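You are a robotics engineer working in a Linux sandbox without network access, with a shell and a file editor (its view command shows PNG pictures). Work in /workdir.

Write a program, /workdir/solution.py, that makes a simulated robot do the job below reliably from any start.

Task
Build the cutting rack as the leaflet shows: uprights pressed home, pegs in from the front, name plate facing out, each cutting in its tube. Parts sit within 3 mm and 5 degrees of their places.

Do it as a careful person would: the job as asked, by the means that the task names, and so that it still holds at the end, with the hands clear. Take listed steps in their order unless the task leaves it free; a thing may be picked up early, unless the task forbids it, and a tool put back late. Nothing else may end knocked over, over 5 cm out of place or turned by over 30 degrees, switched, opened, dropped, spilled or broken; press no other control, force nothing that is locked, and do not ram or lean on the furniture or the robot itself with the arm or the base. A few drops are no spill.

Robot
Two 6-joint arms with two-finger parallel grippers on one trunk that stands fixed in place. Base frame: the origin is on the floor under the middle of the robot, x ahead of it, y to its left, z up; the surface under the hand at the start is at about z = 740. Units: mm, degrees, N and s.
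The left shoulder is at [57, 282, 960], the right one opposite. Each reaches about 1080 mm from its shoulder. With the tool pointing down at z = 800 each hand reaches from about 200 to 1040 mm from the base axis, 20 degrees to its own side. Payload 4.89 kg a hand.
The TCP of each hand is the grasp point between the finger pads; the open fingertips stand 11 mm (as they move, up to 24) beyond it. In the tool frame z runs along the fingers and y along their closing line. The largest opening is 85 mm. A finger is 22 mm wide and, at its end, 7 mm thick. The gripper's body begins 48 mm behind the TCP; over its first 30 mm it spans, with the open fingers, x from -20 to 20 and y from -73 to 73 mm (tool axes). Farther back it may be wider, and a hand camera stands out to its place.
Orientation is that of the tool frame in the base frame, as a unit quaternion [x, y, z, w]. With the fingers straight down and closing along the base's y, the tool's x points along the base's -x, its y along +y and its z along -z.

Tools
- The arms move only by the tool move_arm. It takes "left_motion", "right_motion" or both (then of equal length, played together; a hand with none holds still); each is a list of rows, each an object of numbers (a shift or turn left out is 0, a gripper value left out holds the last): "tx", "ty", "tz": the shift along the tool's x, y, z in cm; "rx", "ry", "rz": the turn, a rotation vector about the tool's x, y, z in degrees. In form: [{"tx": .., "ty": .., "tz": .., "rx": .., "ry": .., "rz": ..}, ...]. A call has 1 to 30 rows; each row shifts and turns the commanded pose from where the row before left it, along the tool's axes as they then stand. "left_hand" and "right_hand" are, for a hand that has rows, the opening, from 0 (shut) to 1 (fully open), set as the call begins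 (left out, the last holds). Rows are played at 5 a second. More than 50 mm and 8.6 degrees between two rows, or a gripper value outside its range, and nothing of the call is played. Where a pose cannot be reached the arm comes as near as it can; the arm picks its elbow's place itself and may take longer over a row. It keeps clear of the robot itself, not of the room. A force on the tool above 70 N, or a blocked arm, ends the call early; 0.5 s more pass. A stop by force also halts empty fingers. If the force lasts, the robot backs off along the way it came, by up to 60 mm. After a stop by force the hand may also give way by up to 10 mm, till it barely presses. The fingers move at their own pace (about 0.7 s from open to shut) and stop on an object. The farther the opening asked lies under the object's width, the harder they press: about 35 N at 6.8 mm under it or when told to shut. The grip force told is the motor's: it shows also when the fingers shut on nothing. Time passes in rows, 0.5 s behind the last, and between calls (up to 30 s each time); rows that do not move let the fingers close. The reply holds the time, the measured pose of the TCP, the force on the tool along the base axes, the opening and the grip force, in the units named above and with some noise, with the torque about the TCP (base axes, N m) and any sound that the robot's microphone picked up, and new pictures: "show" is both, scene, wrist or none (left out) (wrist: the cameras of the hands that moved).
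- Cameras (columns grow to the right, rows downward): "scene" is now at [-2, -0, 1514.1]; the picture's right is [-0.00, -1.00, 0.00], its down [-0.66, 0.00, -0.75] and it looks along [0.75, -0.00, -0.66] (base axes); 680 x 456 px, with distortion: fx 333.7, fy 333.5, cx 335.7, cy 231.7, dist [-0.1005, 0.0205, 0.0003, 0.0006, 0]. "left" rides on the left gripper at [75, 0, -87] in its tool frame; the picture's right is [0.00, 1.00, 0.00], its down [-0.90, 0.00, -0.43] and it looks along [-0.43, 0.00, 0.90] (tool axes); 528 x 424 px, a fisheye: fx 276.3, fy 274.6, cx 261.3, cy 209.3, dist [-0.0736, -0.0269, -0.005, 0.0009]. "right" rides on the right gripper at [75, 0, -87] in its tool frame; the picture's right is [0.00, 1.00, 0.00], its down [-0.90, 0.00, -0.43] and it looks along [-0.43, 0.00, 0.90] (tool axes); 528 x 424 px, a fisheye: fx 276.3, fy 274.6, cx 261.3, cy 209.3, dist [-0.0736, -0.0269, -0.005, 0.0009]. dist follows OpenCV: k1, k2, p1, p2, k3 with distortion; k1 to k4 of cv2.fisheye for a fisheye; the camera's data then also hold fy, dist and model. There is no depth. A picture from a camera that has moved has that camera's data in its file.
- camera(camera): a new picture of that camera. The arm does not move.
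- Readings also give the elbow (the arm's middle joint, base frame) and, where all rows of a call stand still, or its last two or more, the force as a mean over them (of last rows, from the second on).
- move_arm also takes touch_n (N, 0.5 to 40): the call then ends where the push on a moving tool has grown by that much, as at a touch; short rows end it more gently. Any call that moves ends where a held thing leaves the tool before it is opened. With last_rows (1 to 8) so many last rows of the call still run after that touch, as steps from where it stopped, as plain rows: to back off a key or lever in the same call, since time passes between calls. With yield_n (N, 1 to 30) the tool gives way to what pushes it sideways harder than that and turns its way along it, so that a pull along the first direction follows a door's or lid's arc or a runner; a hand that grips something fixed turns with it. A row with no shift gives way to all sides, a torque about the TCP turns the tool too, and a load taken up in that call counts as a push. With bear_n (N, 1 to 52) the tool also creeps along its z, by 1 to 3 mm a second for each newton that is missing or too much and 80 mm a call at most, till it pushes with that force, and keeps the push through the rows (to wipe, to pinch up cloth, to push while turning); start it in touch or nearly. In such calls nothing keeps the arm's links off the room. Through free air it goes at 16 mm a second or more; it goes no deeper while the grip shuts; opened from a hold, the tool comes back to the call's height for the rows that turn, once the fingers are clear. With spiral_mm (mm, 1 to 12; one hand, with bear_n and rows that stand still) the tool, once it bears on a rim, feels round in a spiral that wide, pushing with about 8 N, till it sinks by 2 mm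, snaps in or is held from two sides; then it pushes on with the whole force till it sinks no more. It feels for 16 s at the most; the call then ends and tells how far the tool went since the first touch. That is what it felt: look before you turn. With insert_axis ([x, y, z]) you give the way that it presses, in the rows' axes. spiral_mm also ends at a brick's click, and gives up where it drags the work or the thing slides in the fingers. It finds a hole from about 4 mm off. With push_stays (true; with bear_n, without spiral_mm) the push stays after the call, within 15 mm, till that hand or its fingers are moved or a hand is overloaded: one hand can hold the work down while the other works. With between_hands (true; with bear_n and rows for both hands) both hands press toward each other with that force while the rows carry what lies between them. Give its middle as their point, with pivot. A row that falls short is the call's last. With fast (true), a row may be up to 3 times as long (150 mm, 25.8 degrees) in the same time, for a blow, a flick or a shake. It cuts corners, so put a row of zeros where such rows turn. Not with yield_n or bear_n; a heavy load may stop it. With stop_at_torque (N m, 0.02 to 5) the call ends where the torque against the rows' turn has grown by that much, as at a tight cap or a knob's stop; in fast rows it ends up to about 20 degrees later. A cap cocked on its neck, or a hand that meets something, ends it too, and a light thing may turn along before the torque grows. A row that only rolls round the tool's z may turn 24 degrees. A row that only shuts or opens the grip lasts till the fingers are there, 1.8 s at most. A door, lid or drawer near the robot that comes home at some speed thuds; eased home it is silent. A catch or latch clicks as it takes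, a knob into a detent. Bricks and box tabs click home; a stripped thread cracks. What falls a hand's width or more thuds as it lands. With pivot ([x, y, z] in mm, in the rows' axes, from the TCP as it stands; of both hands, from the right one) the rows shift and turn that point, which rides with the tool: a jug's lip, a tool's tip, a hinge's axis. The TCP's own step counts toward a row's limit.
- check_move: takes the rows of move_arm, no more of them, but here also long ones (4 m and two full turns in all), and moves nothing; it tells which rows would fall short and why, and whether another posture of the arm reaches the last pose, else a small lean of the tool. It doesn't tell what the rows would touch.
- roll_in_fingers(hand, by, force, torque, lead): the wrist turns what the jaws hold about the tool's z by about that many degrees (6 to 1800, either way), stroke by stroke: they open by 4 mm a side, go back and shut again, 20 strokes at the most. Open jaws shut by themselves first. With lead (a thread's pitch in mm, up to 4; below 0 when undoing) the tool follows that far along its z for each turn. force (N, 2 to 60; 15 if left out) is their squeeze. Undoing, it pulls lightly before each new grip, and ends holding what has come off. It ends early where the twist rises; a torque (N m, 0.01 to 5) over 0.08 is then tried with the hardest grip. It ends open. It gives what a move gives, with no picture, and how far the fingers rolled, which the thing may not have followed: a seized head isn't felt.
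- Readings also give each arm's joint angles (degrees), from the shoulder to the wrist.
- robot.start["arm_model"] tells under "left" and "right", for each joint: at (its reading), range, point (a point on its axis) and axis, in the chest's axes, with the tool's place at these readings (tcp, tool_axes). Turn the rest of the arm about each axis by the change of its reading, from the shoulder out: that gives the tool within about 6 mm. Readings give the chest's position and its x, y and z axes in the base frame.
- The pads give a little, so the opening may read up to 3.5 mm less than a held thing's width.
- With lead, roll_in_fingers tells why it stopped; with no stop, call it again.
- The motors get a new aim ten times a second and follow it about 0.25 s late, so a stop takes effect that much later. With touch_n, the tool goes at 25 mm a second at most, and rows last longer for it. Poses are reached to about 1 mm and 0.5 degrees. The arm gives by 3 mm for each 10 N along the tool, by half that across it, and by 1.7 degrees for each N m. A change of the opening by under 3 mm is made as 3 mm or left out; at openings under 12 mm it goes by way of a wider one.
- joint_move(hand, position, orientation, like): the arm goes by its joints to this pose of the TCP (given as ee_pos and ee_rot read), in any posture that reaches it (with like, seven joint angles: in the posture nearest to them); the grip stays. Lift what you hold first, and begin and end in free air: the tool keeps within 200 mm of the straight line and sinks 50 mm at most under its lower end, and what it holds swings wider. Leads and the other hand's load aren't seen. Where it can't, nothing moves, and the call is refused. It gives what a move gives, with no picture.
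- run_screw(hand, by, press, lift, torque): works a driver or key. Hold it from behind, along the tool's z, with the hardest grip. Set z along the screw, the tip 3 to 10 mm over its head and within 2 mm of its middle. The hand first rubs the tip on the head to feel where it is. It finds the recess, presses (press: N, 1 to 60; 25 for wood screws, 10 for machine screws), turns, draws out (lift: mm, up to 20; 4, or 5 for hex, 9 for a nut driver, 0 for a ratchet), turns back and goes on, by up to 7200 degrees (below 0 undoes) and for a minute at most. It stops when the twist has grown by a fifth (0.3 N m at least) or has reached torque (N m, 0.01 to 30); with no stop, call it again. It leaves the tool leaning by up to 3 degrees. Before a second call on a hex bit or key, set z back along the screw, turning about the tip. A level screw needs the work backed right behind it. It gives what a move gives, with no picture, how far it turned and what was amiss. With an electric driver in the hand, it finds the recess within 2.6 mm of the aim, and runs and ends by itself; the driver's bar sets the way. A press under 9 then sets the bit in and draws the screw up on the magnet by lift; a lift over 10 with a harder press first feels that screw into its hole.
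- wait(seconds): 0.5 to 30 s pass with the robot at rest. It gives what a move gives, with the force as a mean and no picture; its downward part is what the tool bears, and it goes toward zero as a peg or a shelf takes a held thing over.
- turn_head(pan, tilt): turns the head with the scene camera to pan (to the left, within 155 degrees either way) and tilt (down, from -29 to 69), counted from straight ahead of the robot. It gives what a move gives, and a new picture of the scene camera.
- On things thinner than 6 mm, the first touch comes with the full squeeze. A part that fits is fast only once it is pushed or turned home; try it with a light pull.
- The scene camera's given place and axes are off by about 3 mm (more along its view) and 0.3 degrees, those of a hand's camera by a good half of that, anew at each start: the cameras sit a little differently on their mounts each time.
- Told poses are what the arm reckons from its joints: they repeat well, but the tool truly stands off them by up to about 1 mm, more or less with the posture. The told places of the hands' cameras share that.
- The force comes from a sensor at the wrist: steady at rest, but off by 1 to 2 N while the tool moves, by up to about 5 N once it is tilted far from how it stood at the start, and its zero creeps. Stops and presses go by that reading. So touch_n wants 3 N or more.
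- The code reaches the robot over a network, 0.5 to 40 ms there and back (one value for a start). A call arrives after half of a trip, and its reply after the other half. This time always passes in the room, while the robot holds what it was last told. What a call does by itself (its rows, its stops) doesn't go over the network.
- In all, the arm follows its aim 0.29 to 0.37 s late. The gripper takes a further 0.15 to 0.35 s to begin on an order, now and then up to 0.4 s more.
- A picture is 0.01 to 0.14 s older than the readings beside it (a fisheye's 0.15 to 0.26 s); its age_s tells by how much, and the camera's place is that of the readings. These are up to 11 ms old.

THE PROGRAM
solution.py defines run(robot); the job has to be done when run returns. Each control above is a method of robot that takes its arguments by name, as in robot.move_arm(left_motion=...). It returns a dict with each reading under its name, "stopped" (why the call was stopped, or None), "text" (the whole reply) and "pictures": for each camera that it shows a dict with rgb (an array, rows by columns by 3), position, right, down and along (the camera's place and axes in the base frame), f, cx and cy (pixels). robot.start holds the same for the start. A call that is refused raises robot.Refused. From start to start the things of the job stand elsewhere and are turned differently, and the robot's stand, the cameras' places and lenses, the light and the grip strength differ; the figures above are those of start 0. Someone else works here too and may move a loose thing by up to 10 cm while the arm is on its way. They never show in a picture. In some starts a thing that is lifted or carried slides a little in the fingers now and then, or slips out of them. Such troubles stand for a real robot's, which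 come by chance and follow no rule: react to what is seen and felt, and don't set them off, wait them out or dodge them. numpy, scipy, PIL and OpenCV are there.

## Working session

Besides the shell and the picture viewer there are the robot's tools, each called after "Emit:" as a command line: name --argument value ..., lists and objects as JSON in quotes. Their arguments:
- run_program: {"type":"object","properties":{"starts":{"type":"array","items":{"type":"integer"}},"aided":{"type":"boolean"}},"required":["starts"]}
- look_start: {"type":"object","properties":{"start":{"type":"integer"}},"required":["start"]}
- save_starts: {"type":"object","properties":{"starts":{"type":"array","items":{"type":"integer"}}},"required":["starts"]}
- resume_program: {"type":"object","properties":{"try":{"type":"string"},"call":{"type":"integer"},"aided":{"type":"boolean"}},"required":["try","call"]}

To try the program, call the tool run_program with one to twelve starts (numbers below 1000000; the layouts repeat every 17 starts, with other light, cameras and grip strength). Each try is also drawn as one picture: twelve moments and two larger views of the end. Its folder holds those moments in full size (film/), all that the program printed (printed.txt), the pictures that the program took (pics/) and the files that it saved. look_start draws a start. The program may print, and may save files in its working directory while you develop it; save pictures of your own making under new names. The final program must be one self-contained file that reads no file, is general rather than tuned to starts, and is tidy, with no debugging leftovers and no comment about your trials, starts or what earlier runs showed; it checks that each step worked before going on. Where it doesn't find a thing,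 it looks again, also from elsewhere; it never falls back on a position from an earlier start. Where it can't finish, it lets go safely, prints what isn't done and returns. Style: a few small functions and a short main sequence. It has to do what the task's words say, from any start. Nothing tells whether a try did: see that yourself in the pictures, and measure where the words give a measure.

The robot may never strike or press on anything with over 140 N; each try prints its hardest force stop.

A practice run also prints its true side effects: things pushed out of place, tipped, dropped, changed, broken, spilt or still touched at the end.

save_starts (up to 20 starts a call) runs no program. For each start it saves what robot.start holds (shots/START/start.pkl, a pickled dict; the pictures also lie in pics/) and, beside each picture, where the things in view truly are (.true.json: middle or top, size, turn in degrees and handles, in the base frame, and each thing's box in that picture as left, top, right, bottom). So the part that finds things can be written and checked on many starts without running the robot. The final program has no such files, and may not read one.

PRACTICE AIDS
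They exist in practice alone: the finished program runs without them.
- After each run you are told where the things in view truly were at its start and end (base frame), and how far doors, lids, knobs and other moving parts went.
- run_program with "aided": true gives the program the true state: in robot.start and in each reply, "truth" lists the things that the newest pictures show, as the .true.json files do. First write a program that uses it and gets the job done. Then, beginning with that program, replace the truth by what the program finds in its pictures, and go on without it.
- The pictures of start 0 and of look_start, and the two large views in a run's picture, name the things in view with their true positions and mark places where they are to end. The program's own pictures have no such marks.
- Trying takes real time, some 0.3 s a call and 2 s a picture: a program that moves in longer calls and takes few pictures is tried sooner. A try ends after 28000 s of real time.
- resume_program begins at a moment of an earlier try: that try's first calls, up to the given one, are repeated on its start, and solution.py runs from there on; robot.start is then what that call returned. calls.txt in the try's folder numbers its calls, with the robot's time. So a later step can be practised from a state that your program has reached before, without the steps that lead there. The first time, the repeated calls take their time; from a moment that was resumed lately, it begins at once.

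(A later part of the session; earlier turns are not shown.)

```bash
cd /workdir && sed -n 1,520p solution.py
```

```text
"""Builds the cutting rack of the leaflet.

Every thing on the table is a small model: boxes for clearance and sight lines, edges for
measuring. Colour finds a thing, its edges fix its pose. Each part is measured before it is
gripped, in the fingers, and again in its place. Units are mm, degrees and N; poses are 4x4.
"""
from collections import Counter
from contextlib import suppress
from dataclasses import dataclass
from functools import cached_property, lru_cache
from itertools import islice, product
from operator import itemgetter

import cv2
import numpy as np
from numpy.linalg import inv, norm
from scipy.ndimage import gaussian_filter1d, maximum_filter
from scipy.optimize import linear_sum_assignment
from scipy.spatial.transform import Rotation

TABLE = 740.0
BENCH = np.array([(540, -650), (1120, 650)])
PLAN, PLAN_STEP = BENCH + [(-90, -120), (90, 120)], 2.5
X, Y, Z = np.eye(3)
CUBE = np.array(list(product((-1, 1), repeat=3)))
NO_BOXES = np.zeros((0, 4, 4))


class Trouble(Exception):
    """A step went otherwise than planned."""


# ---------------------------------------------------------------- geometry

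def pose(position=(0, 0, 0), rotvec=(0, 0, 0)):
    result = np.eye(4)
    result[:3, :3] = Rotation.from_rotvec(rotvec, degrees=True).as_matrix()
    result[:3, 3] = position
    return result


def at(x=0, y=0, z=0, yaw=0):
    return pose((x, y, z), (0, 0, yaw))


DOWN = pose(rotvec=(0, 180, 0))


def apply(frame, points):
    return points @ frame[:3, :3].T + frame[:3, 3]


def unit(vectors):
    return vectors / (norm(vectors, axis=-1, keepdims=True) + 1e-9)


def rotvec(frame):
    return Rotation.from_matrix(frame[:3, :3]).as_rotvec(degrees=True)


def yaw_of(frame):
    return np.degrees(np.arctan2(frame[1, 0], frame[0, 0]))


def distance(a, b):
    return norm(a[:3, 3] - b[:3, 3])


def angle(a, b):
    return norm(rotvec(inv(a) @ b))


def turn(rotvec, centre):
    return pose(centre, rotvec) @ pose(np.negative(centre))


def box(x, y, z):
    """The matrix that maps the cube -1..1 to a box; each side is a range or a half width."""
    spans = np.array([(-s, s) if np.isscalar(s) else s for s in (x, y, z)], float)
    return at(*spans.mean(1)) @ np.diag([*abs(spans[:, 1] - spans[:, 0]) / 2, 1])


def grown(boxes, margin):
    half = norm(boxes[:, :3, :3], axis=1, keepdims=True)
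    result = boxes.copy()
    result[:, :3, :3] *= np.maximum(half + margin, 0.2) / half
    return result


def gaps(some, others):
    """The gap between each of some boxes and each of the others, or less; below 0 they overlap."""
    a, b = np.broadcast_arrays(some[:, None, :3], others[None, :, :3])
    result = (abs(a[..., 3] - b[..., 3]) - abs(a[..., :3]).sum(-1) - abs(b[..., :3]).sum(-1)).max(-1)
    near = result < 10
    a, b = a[near], b[near]
    edges_a, edges_b = (unit(m[..., :3].swapaxes(1, 2)) for m in (a, b))
    across = np.cross(edges_a[:, :, None], edges_b[:, None]).reshape(-1, 9, 3)
    axes = np.concatenate([edges_a, edges_b, unit(across + 1e-6)], axis=1)
    apart = abs(axes @ (a[..., 3:] - b[..., 3:]))[..., 0]
    result[near] = (apart - abs(axes @ a[..., :3]).sum(-1) - abs(axes @ b[..., :3]).sum(-1)).max(-1)
    return result


def hidden(eye, points, boxes):
    """Tells for each point whether one of the boxes lies between it and the eye."""
    result = np.zeros(points.shape[:-1], bool)
    for to_cube in inv(boxes):
        start = apply(to_cube, eye)
        way = apply(to_cube, points) - start + 1e-12
        low, high = (-1 - start) / way, (1 - start) / way
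        enter, leave = np.minimum(low, high).max(-1), np.maximum(low, high).min(-1)
        result |= (enter < leave) & (enter < 1) & (leave > 0)
    return result


# ---------------------------------------------------------------- shapes
# An edge is a row of samples, each a point, the edge's direction and its two faces' normals.

SQUARE = np.array([(1, -1), (1, 1), (-1, 1), (-1, -1)])
ROUND = np.array([(np.cos(a), np.sin(a)) for a in np.radians(np.arange(0, 360, 15))])


def edge(start, end, normal_a, normal_b):
    length = norm(end - start)
    count = int(np.clip(length / 3, 1, 6 + length / 12))
    return [(start + (end - start) * (i + 1) / (count + 1), unit(end - start), normal_a, normal_b)
            for i in range(count)]


def shell(outline, *levels):
    """The edges of a solid that has the outline at each level (z, half size in x, half size in y)."""
    levels = [(levels[0][0], 0, 0), *levels, (levels[-1][0], 0, 0)]
    rings = np.array([[(a * u, b * v, z) for u, v in outline] for z, a, b in levels], float)
    ahead = np.roll(rings, -1, axis=1)
    faces = unit(np.cross(ahead[1:] - rings[:-1], rings[1:] - ahead[:-1]))
    samples = []
    for i, k in product(range(1, len(levels) - 1), range(len(outline))):
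        samples += edge(rings[i, k], ahead[i, k], faces[i - 1, k], faces[i, k])
        if i < len(levels) - 2 and levels[i + 1][0] - levels[i][0] > 4:
            samples += edge(rings[i, k], rings[i + 1, k], faces[i, k - 1], faces[i, k])
    return np.array(samples)


def hole(outline, a, b, x=0, y=0, z=0):
    """The rim of a hole in an upward face."""
    ring = np.array([(x + a * u, y + b * v, z) for u, v in outline], float)
    return np.array([sample for p, q in zip(ring, np.roll(ring, -1, axis=0))
                     for sample in edge(p, q, Z, np.zeros(3))])


def moved(frame, edges):
    result = edges @ frame[:3, :3].T
    result[:, 0] += frame[:3, 3]
    return result


def slab(a, b, low, high, x=0):
    return moved(at(x), shell(SQUARE, (low, a, b), (high, a, b)))


def grips(width, centres, yaws, depths, pitches, leans=(0,), shift=0, frame=np.eye(4)):
    """Ways to hold a part, each (cost, width, tool pose in the part's frame).

    The pads meet the part at a centre (x, y, z, cost), that deep from their tips. Pitch turns
    the tool about its closing line, lean tilts that line, and a pitched pad meets the part
    nearer to its lower corner by `shift` for each degree.
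    """
    ways = []
    for (*centre, cost), yaw, depth, pitch, lean in product(centres, yaws, depths, pitches, leans):
        tool = frame @ at(*centre, yaw) @ DOWN @ pose(rotvec=(lean, 0, 0)) @ pose(rotvec=(0, pitch, 0))
        cost += (lean / 5) ** 2 + (max(depths) - depth) / 3
        ways.append((cost, width, tool @ at(shift * pitch, 0, depth - fingertip(width))))
    return ways


def fingertip(opening):
    """How far the fingertips stand beyond the TCP."""
    return np.sqrt(57 ** 2 - (opening / 2 - 5.7) ** 2) - 32.5


@lru_cache
def hand_boxes(opening):
    """The gripper in its tool frame: fingers and links, then palm, body, lamp and camera."""
    gap, tip = opening / 2, fingertip(opening)
    finger = [box(11, (gap, gap + 7.5), (tip - 38, tip)),
              box(8, (gap + 7, gap + 13.5), (tip - 38, tip - 4)),
              box(19.5, (gap, gap + 14), (tip - 56, tip - 33)),
              box(14, (gap + 13, gap + 31), (tip - 52, tip - 36)),
              box(19.5, (0.85 * gap, gap + 34), (tip - 66, tip - 52)),
              box(19.5, (0, 58 + gap / 3), (-95, tip - 66))]
    body = [box(20, 42, (-100, -48)), box(38, 38, (-290, -78)),
            box((-58, -30), 20, (-122, -81)), box((60, 101), 22, (-118, -82))]
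    return np.array([*finger, *(at(yaw=180) @ part for part in finger), *body])


# ---------------------------------------------------------------- the kit
# A thing's frame has z up, x from the rack's front to its back and y along the rack.
# Colours are log(red / green), log(blue / green) and log(green), less those of the table.

@dataclass(eq=False)
class Kind:
    name: str
    boxes: list
    edges: list
    colour: tuple = None
    grain: float = 11       # the step of the search for it
    yaws: float = 45        # how far from square it may stand
    grips: list = ()
    squeeze: float = 8      # how far under its width the fingers are sent
    swing: float = 1        # how far it may turn as it slides between the pads
    touch: float = 12       # the push that ends a stroke into its seat
    slack: float = 2        # how far short of its seat it may be let go
    least_fit: float = 0.5  # the share of its edges that must show
    tender: slice = slice(0)    # the boxes that the fingers must keep off
    rests: tuple = ()       # how it is turned when it lies loose
    alike: tuple = ()       # the axes about which half a turn leaves its shape the same

    @cached_property
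    def corners(self):
        return np.concatenate([apply(part, CUBE) for part in self.boxes])

    @cached_property
    def middle(self):
        return (self.corners.min(0) + self.corners.max(0)) / 2

    @cached_property
    def levers(self):
        """How far it reaches from each axis through its middle."""
        return np.array([norm(np.cross(self.corners - self.middle, axis), axis=1).max() for axis in (X, Y, Z)])

    @cached_property
    def twins(self):
        return [np.eye(4), *(turn(180 * axis, self.middle) for axis in self.alike)]


DARK_WOOD, LIGHT_WOOD, GREEN_PAINT = (0.42, -0.28, -0.55), (0.31, -0.36, 0.1), (-0.23, -0.34, -0.15)
PLATE_FACES = (0.14, -0.18, 0.05), (-0.05, -0.16, -0.85)
LEAVES = {"pothos": (0.02, -0.95), "inch plant": (0.46, 0.23), "coleus": (1.05, -0.16)}
PLANT_ORDER = ["pothos", "inch plant", "coleus"] * 2
TUBE_YS, UPRIGHT_YS = (130, 78, 26, -26, -78, -130), (175, -175)
ALONG_X, ALONG_Y = (90, -90), (0, 180)
PITCHES, STEEP = range(-50, 51, 10), [side * pitch for side in (1, -1) for pitch in range(35, 121, 5)]


def rail(name, window, colour):
    edges = [slab(26, 200, 0, 8), *(hole(ROUND, 13.1, 13.1, 0, y, 8) for y in TUBE_YS),
             *(hole(SQUARE, window, 13.5, 0, y, 8) for y in UPRIGHT_YS)]
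    centres = [(0, y, 4, (y / 38) ** 2) for y in range(-156, 157, 26)]
    ways = grips(52, centres, ALONG_X, (8, 6), range(-40, 41, 10), range(-12, 13, 3), shift=0.12)
    ways += grips(52, [(0, y, z, cost + 8) for _, y, z, cost in centres], ALONG_X, (3, 1.5), (0,), (-6, 0, 6))
    ways += grips(26, [(0, 0, 4, 14)], ALONG_Y, (2.5, 1), (0,))     # a finger in each of the middle holes
    return Kind(name, [box(26, 200, (0, 8))], edges, colour, grips=ways, swing=4, alike=(X, Y, Z))


BASE = Kind("base", [box(40, 200, (0, 24)), box((-39, -26), 47, (24, 32))],
            [slab(40, 200, 0, 24), *(hole(ROUND, 13.1, 13.1, 5, y, 24) for y in TUBE_YS),
             *(hole(SQUARE, 8.35, 13.35, 5, y, 24) for y in UPRIGHT_YS)], DARK_WOOD, least_fit=0.4)
RAILS = DARK_RAIL, GREEN_RAIL = rail("dark rail", 16.5, DARK_WOOD), rail("green rail", 8.5, GREEN_PAINT)
REST = Kind("rail rest", [box(35, (96, 112), (0, 12)), box(35, (-112, -96), (0, 12)), box(10, 96, (0, 5))],
            [], LIGHT_WOOD)
HOLDER = Kind("tube holder", [box((-125, 125), 33, (0, 30))], [slab(125, 33, 0, 30)], LIGHT_WOOD)
BLOCK = Kind("cutting block", [box(90, 35, (0, 75))], [slab(90, 35, 0, 75)], LIGHT_WOOD, yaws=90)
STAND = Kind("plate stand", [box(20, 50, (0, 12)), box(6.5, 47, (12, 20))], [slab(20, 50, 0, 12)],
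             LIGHT_WOOD, grain=6, yaws=90)
UPRIGHT = Kind(
    "upright",
    [box(8, 13, (-16, 0)), box(24, 13, (0, 24.7)), box(16, 13, (24.7, 70)), box(8, 13, (70, 104))],
    [shell(SQUARE, (-16, 6, 11), (-14, 8, 13), (0, 8, 13)), slab(24, 13, 0, 24.7),
     shell(SQUARE, (24.7, 16, 13), (66.6, 16, 13), (70, 14, 11)),
     shell(SQUARE, (70, 8, 13), (100, 8, 13), (104, 5.6, 10.6)),
     *(moved(pose((0, 0, 84), (0, side, 0)), hole(SQUARE, 6.6, 6.5, z=8)) for side in (90, -90))],
    LIGHT_WOOD, slack=12, alike=(Z,),
    rests=[pose(rotvec=(0, 90 + tip, 0)) @ at(yaw=roll) for roll, tip in ((0, 11), (90, 0), (180, 11), (270, 0))],
    grips=grips(26, [(0, 0, 85, 0)], ALONG_Y, (18,), PITCHES)
    + [way for z, half in ((12, 24), (50, 16), (90, 8))
       for way in grips(26, [(0, 0, z, 8 + abs(z - 50) / 20)], ALONG_Y, (8, 3, 8 - half), STEEP)
       + grips(2 * half, [(0, 0, z, 8 + abs(z - 50) / 20)], ALONG_X, (8, 3, -5), STEEP)])
PEG = Kind(
    "peg", [box((-18, 0), 10, (0, 18)), box((0, 30), 6, (0, 12))],
    [slab(8.5, 9.7, 0.3, 17.3, x=-9.4),
     moved(pose((0, 0, 6.1), (0, 90, 0)), shell(SQUARE, (-0.9, 5.9, 5.9), (27.2, 5.9, 5.9), (30, 3.5, 3.5)))],
    DARK_WOOD, grain=4, yaws=180, swing=4,
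    rests=[pose(rotvec=(0, tip, 0)) @ pose(rotvec=(roll, 0, 0))
           for roll, tip in ((0, 0), (0, -90), (90, 8), (180, 12), (270, 8))],
    grips=grips(20, [(-13.5, 0, 10, 0)], ALONG_Y, (8, 6, 4), PITCHES)
    + grips(48, [(6, 0, 6, 2)], ALONG_X, (4.5, 3), PITCHES, shift=0.15)
    + [way for roll in (0, 90, 180, 270)
       for way in grips(18 if roll % 180 else 20, [(-8, 0, 10, 8), (-9, 0, 12, 8), (-6, 0, 9, 8)], ALONG_Y, (0,),
                        range(-65, 66, 5), frame=turn((roll, 0, 0), (0, 0, 9)))])
PLATE = Kind("name plate", [box(1.5, 40, (0, 30))], [slab(1.5, 40, 0, 30)], least_fit=0.4, alike=(X, Y, Z),
             grips=grips(80, [(x, 0, 22, abs(x) / 4) for x in (0, -4, -7)], ALONG_Y, (8, 6), PITCHES)
             + grips(80, [(0, 0, 22, 8)], ALONG_Y, (0.6,), (-45, 45), shift=-0.232))
TUBE = Kind("tube", [box(10.3, 10.3, (0, 120))], [hole(ROUND, r, r, z=120.3) for r in (12.4, 10.8)],
            swing=0.2, least_fit=0.6,
            grips=grips(25, [(0, 0, 108, 0)], range(0, 360, 30), (13, 10, 7), range(-30, 31, 10)))
CUTTING = Kind(
    "cutting", [box(3, 3, (-66, -12)), box(8, 8, (-12, 0)), box(11.3, 11.3, (0, 11)),
                box(3, 18.5, (15, 44)), box(3, 12, (44, 54)), box(3, 7, (54, 62))],
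    [shell(ROUND, (0, 13.5, 13.8), (11.6, 13.3, 13.6))],
    squeeze=1.7, swing=0.6, touch=5, slack=4, least_fit=0.25, tender=slice(3, None),
    grips=grips(28, [(0, 0, 6, 0)], [side + yaw for side in ALONG_X for yaw in range(-30, 31, 10)],
                (3.5, 2.5), range(-42, 43, 7), (0, 4, -4), shift=0.18))


@dataclass(eq=False)
class Seat:
    """A place on the table (no owner), on a thing or in a hand, and the straight way out of it."""
    owner: object
    place: np.ndarray
    way: tuple = (0, 0, 30)

    @property
    def frame(self):
        return np.eye(4) if self.owner is None else self.owner.pose

    @property
    def pose(self):
        return self.frame @ self.place

    @property
    def exit(self):
        return pose(self.frame[:3, :3] @ self.way)


@dataclass(eq=False)
class Thing:
    kind: Kind
    seat: Seat
    plant: str = None
    snags: tuple = ()       # the grips that have failed on it

    @property
    def pose(self):
        return self.seat.pose

    @pose.setter
    def pose(self, value):
        self.seat = Seat(self.seat.owner, inv(self.seat.frame) @ value, self.seat.way)

    @property
    def boxes(self):
        return self.pose @ np.array(self.kind.boxes)

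    @property
    def edges(self):
        return moved(self.pose, np.concatenate(self.kind.edges))

    @property
    def root(self):
        return self.seat.owner.root if isinstance(self.seat.owner, Thing) else self


NOWHERE = Seat(None, at())
CONTENTS = {
    HOLDER: [(UPRIGHT, at(85, 0, 30), 30), *((TUBE, at(x, 0, 8), 35) for x in (-100, -45, 10))],
    BLOCK: [(CUTTING, at(x, 0, 75), 74) for x in (-60, 0, 60)],
    STAND: [(PLATE, at(z=12), 20)],
}


# ---------------------------------------------------------------- seeing

class View:
    """A picture with its camera's pose, and the boxes of the hands that stand in it."""

    def __init__(self, picture, mount, hands):
        self.lens, self.hands = picture, hands
        self.rgb = picture["rgb"].astype(np.float32)
        axes = np.column_stack([picture[name] for name in ("right", "down", "along")])
        self.pose = pose(picture["position"], rotvec(axes)) @ mount

    @property
    def eye(self):
        return self.pose[:3, 3]

    def project(self, points, mount=np.eye(4)):
        x, y, z = np.moveaxis(apply(inv(self.pose @ mount), points), -1, 0)
        k = self.lens["dist"]
        if self.lens["model"] == "fisheye":
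            radius = np.hypot(x, y) + 1e-9
            off = np.minimum(np.arctan2(radius, z), 1.2)
            scale = off * np.polyval([*k[::-1], 1], off ** 2) / radius
            u, v = x * scale, y * scale
        else:
            x, y = x / z, y / z
            r2 = x * x + y * y
            scale = np.polyval([k[4], k[1], k[0], 1], r2)
            u = x * scale + 2 * k[2] * x * y + k[3] * (r2 + 2 * x * x)
            v = y * scale + 2 * k[3] * x * y + k[2] * (r2 + 2 * y * y)
        return np.stack([self.lens["cx"] + self.lens["f"] * u, self.lens["cy"] + self.lens["fy"] * v], -1)

    def shows(self, points, boxes):
        """Tells which points lie in the picture, hidden neither by the boxes nor by a hand."""
        pixels = self.project(points)
        inside = ((pixels > 4) & (pixels < np.array(self.rgb.shape[1::-1]) - 5)).all(-1)
        ahead = unit(points - self.eye) @ self.pose[:3, 2] > 0.55
        return inside & ahead & ~hidden(self.eye, points, np.concatenate([boxes, self.hands]))

    def sample(self, pixels):
        return cv2.remap(self.rgb, pixels.astype(np.float32), None, cv2.INTER_CUBIC,
                         borderMode=cv2.BORDER_REPLICATE)

    def colours(self, points):
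        """The colours that the picture has at a grid of points; NaN where it doesn't show them."""
        red, green, blue = np.moveaxis(np.log(self.sample(self.project(points)).clip(0) + 8), -1, 0)
        return np.where(self.shows(points, NO_BOXES)[..., None], np.dstack([red - green, blue - green, green]), np.nan)

    @cached_property
    def table_colour(self):
        colours = self.colours(table_grid(BENCH, 5))
        blueness = colours[..., 1] - colours[..., 0]
        return np.median(colours[blueness >= np.nanpercentile(blueness, 66)], axis=0)

    @cached_property
    def plan(self):
        """The picture's colours laid out on the table's plane, less the table's."""
        return self.colours(table_grid(PLAN, PLAN_STEP)) - self.table_colour

    def cells(self, points):
        """The row and column in the plan where points show."""
        sight = points - self.eye
        ground = self.eye[:2] + sight[..., :2] * (TABLE - self.eye[2]) / sight[..., 2:]
        return np.rint((ground - PLAN[0]) / PLAN_STEP).clip(-9999, 9999).astype(np.int32)

    def likeness(self, colour, boxes):
        """How much the plan looks like that colour, from 0 to 1; NaN where the boxes cover it."""
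        hue, off = np.array(colour[:2]), self.plan - colour
        share = self.plan[..., :2] @ hue / (hue @ hue)
        aside = off[..., :2] @ unit(hue[::-1] * (1, -1))
        image = np.clip(1.5 * share - 0.2, 0, 1) * np.exp(-(aside / 0.25) ** 2 - (off[..., 2] / 1.1) ** 2)
        for part in boxes:
            self.paint(image, part, np.nan)
        return image

    def evidence(self, colours, things):
        """How much more the plan has one of the colours than that of the known things, and their tops."""
        known = np.full((*self.plan.shape[:2], 4), (0, 0, 0, TABLE))
        for thing in sorted(things, key=lambda thing: highest(thing.boxes)):
            for part in grown(thing.boxes, 0 if thing.kind.colour else 3):
                self.paint(known, part, (*(thing.kind.colour or [np.nan] * 3), highest(part[None])))
        bare = cv2.erode(np.uint8(norm(self.plan[..., :2], axis=2) < 0.07), np.ones((5, 5)))
        table = cv2.fillConvexPoly(np.zeros_like(bare), cv2.convexHull(np.argwhere(bare)[:, ::-1].copy()), 1)
        *own, usual = (norm((self.plan - other) * (1, 1, 0.3), axis=2) for other in (*colours, known[..., :3]))
        contrast = 2 * (usual - np.min(own, axis=0)) / (usual + np.min(own, axis=0))
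        return np.nan_to_num(contrast).clip(-1, 1) * table, known[..., 3]

    def paint(self, image, part, value):
        cv2.fillConvexPoly(image, cv2.convexHull(self.cells(apply(part, CUBE))[:, ::-1].copy()), value)


def table_grid(area, step):
    return np.dstack(np.broadcast_arrays(*np.ix_(*(np.arange(*span, step) for span in area.T)), TABLE))


def pick_out(image, cells):
    return image[tuple(np.moveaxis(cells.clip(0, np.array(image.shape[:2]) - 1), -1, 0))]


def sightings(kind, rest, views, boxes, area):
    """Poses on the table where the colour steps as it would at the kind's outline, best first."""
    edges = moved(rest, np.concatenate(kind.edges))
    edges = edges[norm(edges[:, 2] + edges[:, 3], axis=1) > 1.1]
    middle = edges[:, 0].mean(0)
    edges[:, 0] -= middle
    endwise = abs(edges[:, 2, 0] + edges[:, 3, 0]) > abs(edges[:, 2, 1] + edges[:, 3, 1])
    edges = np.concatenate([half[np.linspace(0, len(half) - 1, 24).astype(int)]
                            for half in (edges[endwise], edges[~endwise])])
    spots = table_grid(area, kind.grain).reshape(-1, 3) + middle * Z
    step = np.degrees(1.4 * kind.grain / norm(edges[:, 0, :2], axis=1).max())
    yaws = np.arange(-kind.yaws, kind.yaws, step)
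    total, count = np.zeros((2, len(yaws), len(spots)))
    for view in views:
        image = view.likeness(kind.colour, boxes)
        near = pick_out(maximum_filter(image > 0.5, kind.grain), view.cells(spots))
        for i, yaw in enumerate(yaws):
            points, _, face_a, face_b = moved(at(yaw=yaw), edges).swapaxes(0, 1)
            outward = (face_a + face_b) * (0.4 * kind.grain + 0.5)
            inner, outer = (pick_out(image, view.cells(spots[near, None] + points + k * outward)) for k in (-1, 1))
            a, b = ((view.eye - spots[near]) @ face.T - (points * face).sum(1) for face in (face_a, face_b))
            rise = np.where(a * b < 0, inner - outer, np.nan)
            total[i, near] += np.nansum(rise, axis=1)
            count[i, near] += np.isfinite(rise).sum(1)
    scores = total / (count + 15)
    while scores.max() > 0.2:
        i, j = np.unravel_index(np.argmax(scores), scores.shape)
        yield scores[i, j], at(*spots[j], yaws[i]) @ at(*-middle) @ rest
        scores[np.ix_(abs(yaws - yaws[i]) < 2.5 * step, norm(spots - spots[j], axis=1) < 2.5 * kind.grain)] = 0


def tumbles(kind, views, things, last):
    """Poses, however turned, where a part that fell from its last pose would explain the views; best first."""
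    colours = PLATE_FACES if kind is PLATE else [kind.colour]
    rng, maps = np.random.default_rng(0), [view.evidence(colours, things) for view in views]
    points, along, face_a, face_b = rng.permutation(np.concatenate(kind.edges))[:80].swapaxes(0, 1)
    inward = np.where(face_b.any(1, keepdims=True), -face_a - face_b, np.cross(along, face_a))
    skin = points + 2.5 * inward - kind.middle

    def score(points):
        total = np.zeros(points.shape[:-1])
        for view, (image, tops) in zip(views, maps):
            cells = view.cells(points)
            total += pick_out(image, cells) * (points[..., 2] > pick_out(tops, cells))
        return total / len(views)

    spots = rng.uniform((*last[:2, 3] - 150, TABLE), (*last[:2, 3] + 150, TABLE + 110), (100000, 3))
    spots = spots[np.argsort(-score(spots))[:1200]]
    turns, scores = Rotation.random(len(spots), rng).as_matrix(), np.full(len(spots), -np.inf)
    turns[::3] = last[:3, :3]
    for size in np.geomspace(30, 3, 150):
        steps = size * rng.normal(size=(2, *spots.shape)) * rng.random((2, *spots.shape)) ** 2
        new_spots, new_turns = spots + steps[0], turns @ Rotation.from_rotvec(steps[1] / kind.levers).as_matrix()
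        turned = skin @ new_turns.swapaxes(1, 2)
        new_spots[:, 2] = np.maximum(new_spots[:, 2], TABLE + 1 - turned[..., 2].min(1))
        new = score(new_spots[:, None] + turned).mean(1)
        better = new > scores
        spots[better], turns[better], scores[better] = new_spots[better], new_turns[better], new[better]
        keep = np.argsort(-scores)[:round(0.985 * len(spots))]
        spots, turns, scores = spots[keep], turns[keep], scores[keep]
    given = []
    for spot, axes in zip(spots[scores > 0.2], turns):
```

```bash
cd /workdir && sed -n 520,980p solution.py
```

```text
    for spot, axes in zip(spots[scores > 0.2], turns):
        place = pose(spot, rotvec(axes)) @ at(*-kind.middle)
        place = min((place @ twin for twin in kind.twins), key=lambda twin: angle(twin, last))
        if all(angle(place, other) > 20 or distance(place, other) > 15 for other in given):
            given.append(place)
            yield place


def visible_edges(view, edges, boxes):
    """The samples of the edges that a view shows; of a round face only the outline counts."""
    sight = unit(view.eye - edges[:, 0])
    facing = np.einsum("nij,nj->ni", edges[:, 2:], sight)
    smooth = (edges[:, 2] * edges[:, 3]).sum(1) > 0.9
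    keep = np.where(smooth, facing.prod(1) < 0, facing.max(1) > 0.15)
    keep &= abs((sight * edges[:, 1]).sum(1)) < 0.98
    return edges[keep][view.shows(edges[keep, 0], boxes)]


def contrast_across(view, pixels, along, across, offsets, blur):
    """How clearly an edge runs at each offset across each sample, from 0 to 1."""
    lines = pixels[:, None] + offsets[:, None] * across[:, None]
    profile = np.mean([view.sample(lines + k * along[:, None]) for k in (-1.5, -0.5, 0.5, 1.5)], 0)
    step = offsets[1] - offsets[0]
    slope = norm(gaussian_filter1d(profile, blur / step, axis=1, order=1), axis=2) / step
    return slope / (slope + 4 + 0.02 * profile.mean(2))


def probe(shown, trace, x, reach):
    """Looks across the edges up to `reach` pixels to either side of where parameters x put them.

    Gives the offsets, the contrast there, and how each sample moves with each parameter.
    """
    offsets = np.linspace(-reach - 1.5, reach + 1.5, 61)
    contrast, motion = [], []
    for view, edges in shown:
        pixels = trace(x, view, edges[:, 0])
        along = unit(trace(x, view, edges[:, 0] + 0.1 * edges[:, 1]) - pixels)
        across = along[:, ::-1] * (-1, 1)
        contrast.append(contrast_across(view, pixels, along, across, offsets, max(0.6, reach / 20)))
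        motion.append(np.transpose([((trace(x + d, view, edges[:, 0]) - pixels) * across).sum(1) * 100
                                    for d in np.eye(len(x)) / 100]))
    return offsets, np.concatenate(contrast), np.concatenate(motion)


def best_jump(offsets, contrast, motion, scale):
    """Of many steps of about that scale, the one that lays most samples on edges."""
    steps = np.random.default_rng(0).normal(size=(3000, motion.shape[1])) * scale
    steps[0] = 0
    index = np.rint((steps @ motion.T - offsets[0]) / (offsets[1] - offsets[0]))
    index = np.clip(index, 0, len(offsets) - 1).astype(int)
    score = maximum_filter(contrast, (1, 3))[np.arange(len(contrast)), index].mean(1)
    return steps[np.argmax(score - 0.002 * (steps ** 2).sum(1))]


def nearest_edges(offsets, contrast, reach):
    """For each sample the offset of the edge that it belongs to, and that edge's contrast."""
    before, here, after = contrast[:, :-2], contrast[:, 1:-1], contrast[:, 2:]
    peaks = here * (here >= before) * (here > after)
    best = np.argmax(peaks * np.exp(-(offsets[1:-1] / reach) ** 2), axis=1)
    a, b, c, strength = (v[np.arange(len(best)), best] for v in (before, here, after, peaks))
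    fine = np.clip((a - c) / (2 * (a - 2 * b + c) - 1e-9), -1, 1)
    return offsets[1:-1][best] + fine * (offsets[1] - offsets[0]), strength


def align(edges, views, boxes, frame, spread):
    """Fits edges (base frame) to the views.

    `spread` says how far they may shift and turn about the axes of `frame`, and with six more
    values how far the camera may on its mount. Gives the edges' motion, the mount's, and the
    share of the visible samples that then lie on an edge.
    """
    free = np.flatnonzero(spread)

    def motions(x):
        full = np.zeros(12)
        full[free] = x * np.asarray(spread)[free]
        return frame @ pose(full[:3], full[3:6]) @ inv(frame), pose(full[6:9], full[9:])

    def trace(x, view, points):
        motion, mount = motions(x)
        return view.project(apply(motion, points), mount)

    shown = [(view, visible_edges(view, edges, boxes)) for view in views]
    shown = [(view, seen) for view, seen in shown if len(seen) >= 12]
    x = np.zeros(len(free))
    if not shown:
        return *motions(x), 0.0
    sway = np.percentile(norm(probe(shown, trace, x, 1)[2], axis=1), 80)
    for scale in (1, 0.5, 0.25, 0.12):
        if sway * scale > 1:
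            x += best_jump(*probe(shown, trace, x, 3 * sway * scale), scale)
    for reach in (2.5, 1.8, 1.5):
        offsets, contrast, motion = probe(shown, trace, x, reach)
        miss, strength = nearest_edges(offsets, contrast, reach)
        for _ in range(5):
            weight = strength ** 2 / (1 + (miss / (reach / 3.5)) ** 2) ** 2
            step = np.linalg.solve(motion.T * weight @ motion + np.eye(len(x)), motion.T @ (weight * miss) - x)
            x, miss = x + step, miss - motion @ step
    pixels_per_mm = np.concatenate([view.lens["f"] / norm(seen[:, 0] - view.eye, axis=1) for view, seen in shown])
    return *motions(x), np.mean((abs(miss) < np.maximum(0.8, 0.55 * pixels_per_mm)) & (strength > 0.3))


# ---------------------------------------------------------------- what stands where

TABLE_BOX = box((400, 1300), 900, (TABLE - 40, TABLE))
IN_SEAT = np.array((0.7, 0.7, 0.5, 1, 1, 1))
GOOD_FIT = 0.5


def on_table(kind, reach):
    """The spread of a thing that stands on the table and may be about `reach` off."""
    radius = max(norm(part[:2, :3].sum(1)) for part in kind.boxes)
    return reach, reach, 0, 0, 0, np.degrees(reach / radius)


def around(thing, reach):
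    return thing.pose[:2, 3] + np.array([[-reach], [reach]])


class Bench:
    """The things on the table, as last measured."""

    def __init__(self):
        self.things = []

    def all(self, kind):
        return [thing for thing in self.things if thing.kind is kind]

    def family(self, thing):
        return [thing] + [t for child in self.things if child.seat.owner is thing for t in self.family(child)]

    def boxes(self, without=()):
        return np.concatenate([NO_BOXES, *(t.boxes for t in self.things if t not in without)])

    def add(self, kind, place):
        thing = Thing(kind, Seat(None, place))
        self.things += [thing, *(Thing(part, Seat(thing, seat, (0, 0, rise)))
                                 for part, seat, rise in CONTENTS.get(kind, ()))]
        return thing

    def fit(self, thing, views, spread, frame=None, least_fit=None):
        """Moves a thing, with what it carries, onto its edges in the views; tells how well they fit."""
        edges = np.concatenate([t.edges for t in self.family(thing)])
        frame = at(*thing.pose[:3, 3]) if frame is None else frame
        motion, _, support = align(edges, views, grown(self.boxes(), -1.5), frame, spread)
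        if support > (thing.kind.least_fit if least_fit is None else least_fit):
            thing.pose = motion @ thing.pose
        return support

    def search(self, thing, views, area=BENCH, to_beat=0):
        """Looks for a thing anywhere in an area of the table; tells whether it is found."""
        kind, before, others = thing.kind, thing.seat, self.boxes(without=self.family(thing))
        rest = at(z=12 if kind in RAILS else 0)
        close = [view for view in views if len(view.hands)] or views
        best = 0, before
        for score, place in islice(sightings(kind, rest, views, others, area), 4):
            thing.seat = Seat(None, place)
            support = min(self.fit(thing, close, on_table(kind, reach)) for reach in (0.5 * kind.grain, 1))
            if support > max(GOOD_FIT, to_beat) and gaps(thing.boxes, np.array([TABLE_BOX, *others])).min() > -4:
                best = max(best, (support + 0.5 * score, thing.seat), key=lambda entry: entry[0])
        thing.seat = best[1]
        return best[1] is not before

    def trace(self, part, views, last):
        """Looks for a part that fell from its last pose, however it lies; tells whether it is found."""
        kind, others = part.kind, [thing for thing in self.things if thing is not part]
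        solid = np.array([TABLE_BOX, *self.boxes(without=[part])])

        def refined(place):
            part.seat = Seat(None, place)
            for reach in (2.5, 1, 0.5):
                spread = reach * np.array((1, 1, 1, *np.degrees(1 / kind.levers)))
                support = self.fit(part, views, spread, part.pose @ at(*kind.middle), least_fit=0)
            near = gaps(part.boxes, solid).min(0) < 3
            rests = near[1:].any() or near[0] and abs(part.pose[2, :3]).max() > 0.95
            return support * (rests and lowest(part.boxes) > TABLE - 3), part.pose

        fits = [refined(place) for place in islice(tumbles(kind, views, others, last), 10)]
        long_axis, rolls = np.eye(3)[np.argmin(kind.levers)], range(45, 360, 45) if kind.rests else ()
        fits += [refined(place @ turn(roll * long_axis, kind.middle)) for _, place in fits for roll in rolls]
        support, best = max(fits, key=itemgetter(0), default=(0, last))
        if support < (0.7 if kind is PEG else 0.6):
            part.seat = NOWHERE
            return False
        part.seat = Seat(None, grounded(kind, levelled(kind, best), solid))
        if angle(part.pose, best) > 12 or self.fit(part, views, on_table(kind, 1)) < support - 0.06:
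            part.seat = Seat(None, best)
        return True


def levelled(kind, place):
    """The nearest pose in which a part lies square on one of its sides."""
    axis = np.argmax(abs(place[2, :3]))
    lean = np.cross(place[:3, axis] * np.sign(place[2, axis]), Z)
    return turn(np.degrees(lean), apply(place, kind.middle)) @ place


def grounded(kind, place, solid):
    """The pose of a part, made to touch what is under it where it nearly does."""
    gap = gaps(place @ kind.boxes, solid).min()
    return at(z=-gap if abs(gap) < 3 else 0) @ place


# ---------------------------------------------------------------- the arms

WRIST_BEHIND_TCP, WRIST_LINK, WRIST_ASIDE, ARM_LENGTH, ROLL_LIMIT = 242, 100, 134, 808, 168
GIVE = (0.2, 0.2, 1.7)      # how far the hand gives for each N sideways and each N m of twist


def tool_at(x, y, z, lean_x=0, lean_y=0, yaw=0):
    return pose((x, y, z), (lean_x, lean_y, 0)) @ at(yaw=yaw) @ DOWN


class Arm:
    """One arm: where it is, what it can reach, and its moves."""

    def __init__(self, robot, side):
        self.robot, self.side, self.sign = robot, side, 1 if side == "left" else -1
        start = robot.start
        self.shoulder = start["chest position"] + start["arm_model"][side]["point"][0] @ np.array(start["chest axes"])
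        self.mount = np.eye(4)
        self.read(start)

    def read(self, reply):
        rotation = Rotation.from_quat(reply[self.side + "_ee_rot"])
        self.pose = pose(reply[self.side + "_ee_pos"], rotation.as_rotvec(degrees=True))
        self.opening, self.grip_force = reply[self.side + "_opening"], reply[self.side + "_grip_force"]
        self.strain = np.array([*reply[self.side + "_ft_force"][:2], reply[self.side + "_torque"][2]])

    def settle(self):
        self.read(self.robot.wait(seconds=0.5))
        return self

    def posture(self, tools):
        """For tool poses: the forearm's end from the shoulder, the wrist's link and side, its roll."""
        along = tools[..., :3, 2]
        wrist = tools[..., :3, 3] - WRIST_BEHIND_TCP * along - self.shoulder
        heading = np.arctan2(wrist[..., 1], wrist[..., 0])
        heading += self.sign * np.arcsin(WRIST_ASIDE / norm(wrist[..., :2], axis=-1).clip(WRIST_ASIDE))
        left = np.stack([-np.sin(heading), np.cos(heading), 0 * heading], -1)
        link = unit(np.cross(along, left))
        roll = np.degrees(np.arctan2(*(-(link * tools[..., :3, axis]).sum(-1) for axis in (1, 0))))
        return wrist + self.sign * WRIST_ASIDE * left - WRIST_LINK * link, link, left, roll

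    def spare(self, tools):
        """How much reach is left at tool poses; below 0 they are out of reach."""
        forearm, _, _, roll = self.posture(tools)
        return np.where(abs(roll) < ROLL_LIMIT, ARM_LENGTH - norm(forearm, axis=-1), -100)

    def within_reach(self, tool):
        """The pose, drawn in toward the shoulder as far as need be."""
        forearm = self.posture(tool)[0]
        excess = norm(forearm[:2]) - np.sqrt(ARM_LENGTH ** 2 - forearm[2] ** 2)
        return pose(-max(0, excess) * unit(forearm * (1, 1, 0))) @ tool

    def boxes(self, tools, opening):
        """The hand, the wrist and the forearm's end at tool poses."""
        forearm, link, left, _ = self.posture(tools)
        frames = np.zeros((2, *tools.shape))
        frames[..., 3, 3] = 1
        for frame, (x, y) in zip(frames, ((link, -self.sign * left), (unit(-forearm), left))):
            frame[..., :3, :] = np.stack([x, y, np.cross(x, y), self.shoulder + forearm], -1)
        parts = [tools @ part for part in hand_boxes(opening)]
        return np.stack([*parts, frames[0] @ box(55, (0, 190), 55), frames[1] @ box((-55, 300), 55, 55)], -3)

    def line(self, start, end, step):
        """Poses from start to end, about a step apart, that don't wind the wrist past its stop."""
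        ends = []
        for tool in (start, end):
            lean = unit(np.cross(-Z, tool[:3, 2])) * np.degrees(np.arccos(np.clip(-tool[2, 2], -1, 1)))
            yaw = yaw_of(pose(rotvec=-lean) @ tool @ DOWN)
            ends.append([*tool[:3, 3], *lean[:2], yaw + 360 * round((self.posture(tool)[3] - yaw) / 360)])
        change = np.subtract(*ends)
        count = int(max(norm(change[:3]) / step, norm(change[3:]) / min(7, step / 2))) + 1
        return [tool_at(*values) for values in np.linspace(*ends, count + 1)[1:]]

    def follow(self, path, **options):
        """Moves through the poses; gives the reason if the move ends early."""
        for first in range(0, len(path), 30):
            poses = [self.pose, *path[first:first + 30]]
            steps = [inv(a) @ b for a, b in zip(poses, poses[1:])]
            rows = [dict(zip(("tx", "ty", "tz", "rx", "ry", "rz"), map(float, (*s[:3, 3] / 10, *rotvec(s)))))
                    for s in steps]
            try:
                reply = self.robot.move_arm(**{self.side + "_motion": rows}, **options)
            except self.robot.Refused as refusal:
                return str(refusal)
            self.read(reply)
            if reply["stopped"] or distance(self.pose, poses[-1]) > 15:
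                return reply["stopped"] or "fell short"
        return None

    def slide(self, goal, step=4, **options):
        return self.follow(self.line(self.pose, goal, step), **options)

    def shift(self, by, step=4, **options):
        return self.slide(pose(by) @ self.pose, step, **options)

    def relief(self, free):
        """The level motion that brings the sideways push and twist on the hand back to their free readings."""
        x, y, yaw = (self.strain - free) * GIVE
        return at(x, y) @ turn(yaw * Z, self.pose[:3, 3])

    def feel_in(self):
        """Feels round for the hole that the held part has just missed."""
        self.follow([self.pose] * 5, bear_n=8, spiral_mm=3.5, insert_axis=(-self.pose[2, :3]).tolist())

    def grip(self, opening):
        self.follow([self.pose], **{self.side + "_hand": float(np.clip(opening / 85, 0, 1))})

    def bears(self):
        """Tells whether the fingers bear on something. On a soft thing their force comes and goes."""
        return self.grip_force > 0.25 or any(self.settle().grip_force > 0.25 for _ in range(7))

    def look(self):
        self.settle()
        picture = self.robot.camera(camera=self.side)["pictures"][self.side]
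        return View(picture, self.mount, self.pose @ hand_boxes(self.opening)[:-1])


# ---------------------------------------------------------------- planning

@dataclass
class Plan:
    """An arm's grip on a part: the tool's pose in the part's frame, and the fingers' opening."""
    cost: float
    arm: Arm = None
    tool: np.ndarray = None
    width: float = 0
    opening: float = 0

    def holds(self):
        return self.arm.opening > self.width - 4.5 and self.arm.bears()


def crowding(boxes, obstacles):
    """For each row of boxes a cost that grows as they near the obstacles; endless where they touch."""
    near = gaps(boxes.reshape(-1, 4, 4), obstacles).reshape(len(boxes), -1)
    return np.where(near.min(1) < 0.6, np.inf, (np.maximum(0, 1 - near / 8) ** 2).sum(1) / 3)


def plan_grip(bench, arms, part, start, goal, limit=np.inf):
    """The best way to take a part from one seat to another with a single grip; no arm if none is under the limit."""
    costs, widths, tools = map(np.array, zip(*part.kind.grips))
    for snag in part.snags:
        costs = costs + 5 * (abs((tools - snag) / (0.25, 0.25, 0.25, 15)).max((1, 2)) < 1)
    poses = np.array([start.pose, goal.pose, start.exit @ start.pose, goal.exit @ goal.pose])[:, None] @ tools
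    tilt = np.degrees(np.arccos(np.clip(-poses[..., 2, 2], -1, 1))).max(0)
    others = [TABLE_BOX, *bench.boxes(without=[part])]
    stations = []   # the part's pose, the hand's rise over it, whether the hand is open
    for seat in (start, goal):
        stations += [(seat.pose, 0, False), *((seat.pose, rise, True) for rise in (0, 25, 50))]
    stations += [(pose(share * goal.exit[:3, 3]) @ goal.pose, 0, False) for share in (0.4, 1)]
    best = Plan(limit)
    for arm, width, (slack, extra) in product(arms, set(widths), ((14, 0), (7, 1.5))):
        spare, roll = arm.spare(poses).min(0), abs(arm.posture(poses)[3]).max(0)
        total = costs + extra + (tilt / 12) ** 2 + (roll / 130) ** 2 + 2 * np.exp(-spare / 12) + np.exp(-spare / 100)
        total[(spare < 0) | (tilt > 62) | (widths != width)] = np.inf
        wide = min(85, width + slack)
        for batch in np.array_split(np.argsort(total), len(total) // 40 + 1):
            for place, rise, is_open in stations:
                batch = batch[total[batch] < best.cost]
                if len(batch):
                    hand = arm.boxes(at(z=rise) @ place @ tools[batch], wide if is_open else width)
                    total[batch] += crowding(hand, np.array([*others, *(place @ part.kind.boxes)[part.kind.tender]]))
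            for i in batch:
                if total[i] < best.cost:
                    best = Plan(total[i], arm, tools[i], width, wide)
    return best


def lowest(boxes):
    return (boxes[:, 2, 3] - abs(boxes[:, 2, :3]).sum(1)).min()


def highest(boxes):
    return (boxes[:, 2, 3] + abs(boxes[:, 2, :3]).sum(1)).max()


def plan_route(bench, arm, goal):
    """Poses that take the hand and its load to the goal: straight if near, else over everything."""
    load = [thing for thing in bench.things if thing.seat.owner is arm]
    carried = np.concatenate([NO_BOXES, *(inv(arm.pose) @ thing.boxes for thing in load)])
    obstacles = np.array([TABLE_BOX, *bench.boxes(without=load)])

    def moving(tool):
        return np.concatenate([arm.boxes(tool, round(arm.opening)), tool @ carried])

    def raised(tool, margin):
        return at(z=max(0, max(highest(obstacles), TABLE + 140) + margin - lowest(moving(tool)))) @ tool

    def path(corners, step):
        return [arm.within_reach(tool) for a, b in zip([arm.pose, *corners], corners) for tool in arm.line(a, b, step)]

    def clearance(tools):
        return min(gaps(moving(tool), obstacles).min() for tool in tools)

    at_ends = clearance([arm.pose, goal])
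    routes = [[goal]] if distance(arm.pose, goal) < (40 if load else 110) and at_ends > 0 else []
    routes += [[raised(arm.pose, margin), raised(goal, margin), goal] for margin in (25, 5, -25, -55)]
    for needed in (min(8, at_ends - 0.5), min(0.5, at_ends - 0.5)):
        for corners in routes:
            if clearance(path(corners, 14)) > needed:
                tools = [arm.pose, *path(corners, 30)]
                return [tool for leg in zip(tools, tools[1:])
                        for tool in arm.line(*leg, 8 if clearance(leg) < 12 else 40)]
    raise Trouble("there is no free way for the hand")


# ---------------------------------------------------------------- the job

HOVER = 70
STOPOVER = 10   # the cost of gripping a part anew
STEADY = (0.25, 0.5, 0.25, 0.3, 0.3, 0.3)
HANGING = (0.5, 0.5, 4, 1.5, 2, 0.2)
ON_MOUNT = (1.5, 1.5, 2, 0.3, 0.3, 0.3)
STAND_OFF = {DARK_RAIL: (-75, 0, 0), GREEN_RAIL: (-75, 0, 0), PLATE: (-25, 0, 0), PEG: (0, 0, 12)}
LAST_STEP = {DARK_RAIL: 44.5, GREEN_RAIL: 32.5}   # the height over its seat where a rail meets the last chamfer
KIT = {UPRIGHT: 2, DARK_RAIL: 1, GREEN_RAIL: 1, PEG: 2, PLATE: 1, TUBE: 6, CUTTING: 6}
LOOSE_THINGS = (GREEN_RAIL, DARK_RAIL, HOLDER, HOLDER, BLOCK, BLOCK, STAND, PEG, PEG)


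class Job:
    def __init__(self, robot):
        self.robot, self.bench = robot, Bench()
        self.arms = [Arm(robot, "left"), Arm(robot, "right")]
        self.base = self.busy = None
        self.done = []

    # ------------------------------------------------------------ getting about

    def travel(self, arm, goal):
        if self.busy not in (None, arm):
            self.park(self.busy)
        self.busy = arm
        stop = arm.follow(plan_route(self.bench, arm, goal))
        if stop:
            raise Trouble(f"a move ended early: {stop}")

    def park(self, arm):
        self.travel(arm, tool_at(480, arm.sign * 520, 1080))
        self.busy = None

    def handiest(self, tool):
        return max(self.arms, key=lambda arm: arm.spare(tool))

    def look_from(self, arm, tool):
        self.travel(arm, tool)
        return arm.look()

    def head_view(self):
        return View(self.robot.turn_head(pan=0, tilt=42)["pictures"]["scene"], np.eye(4), NO_BOXES)

    # ------------------------------------------------------------ finding things

    def survey(self):
        """Finds the base, sets the hands' cameras right by it, and then finds all the rest."""
        for arm in self.arms:
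            self.park(arm)
        views = [self.head_view()]
        self.base = self.bench.add(BASE, at(*BENCH.mean(0), TABLE))
```

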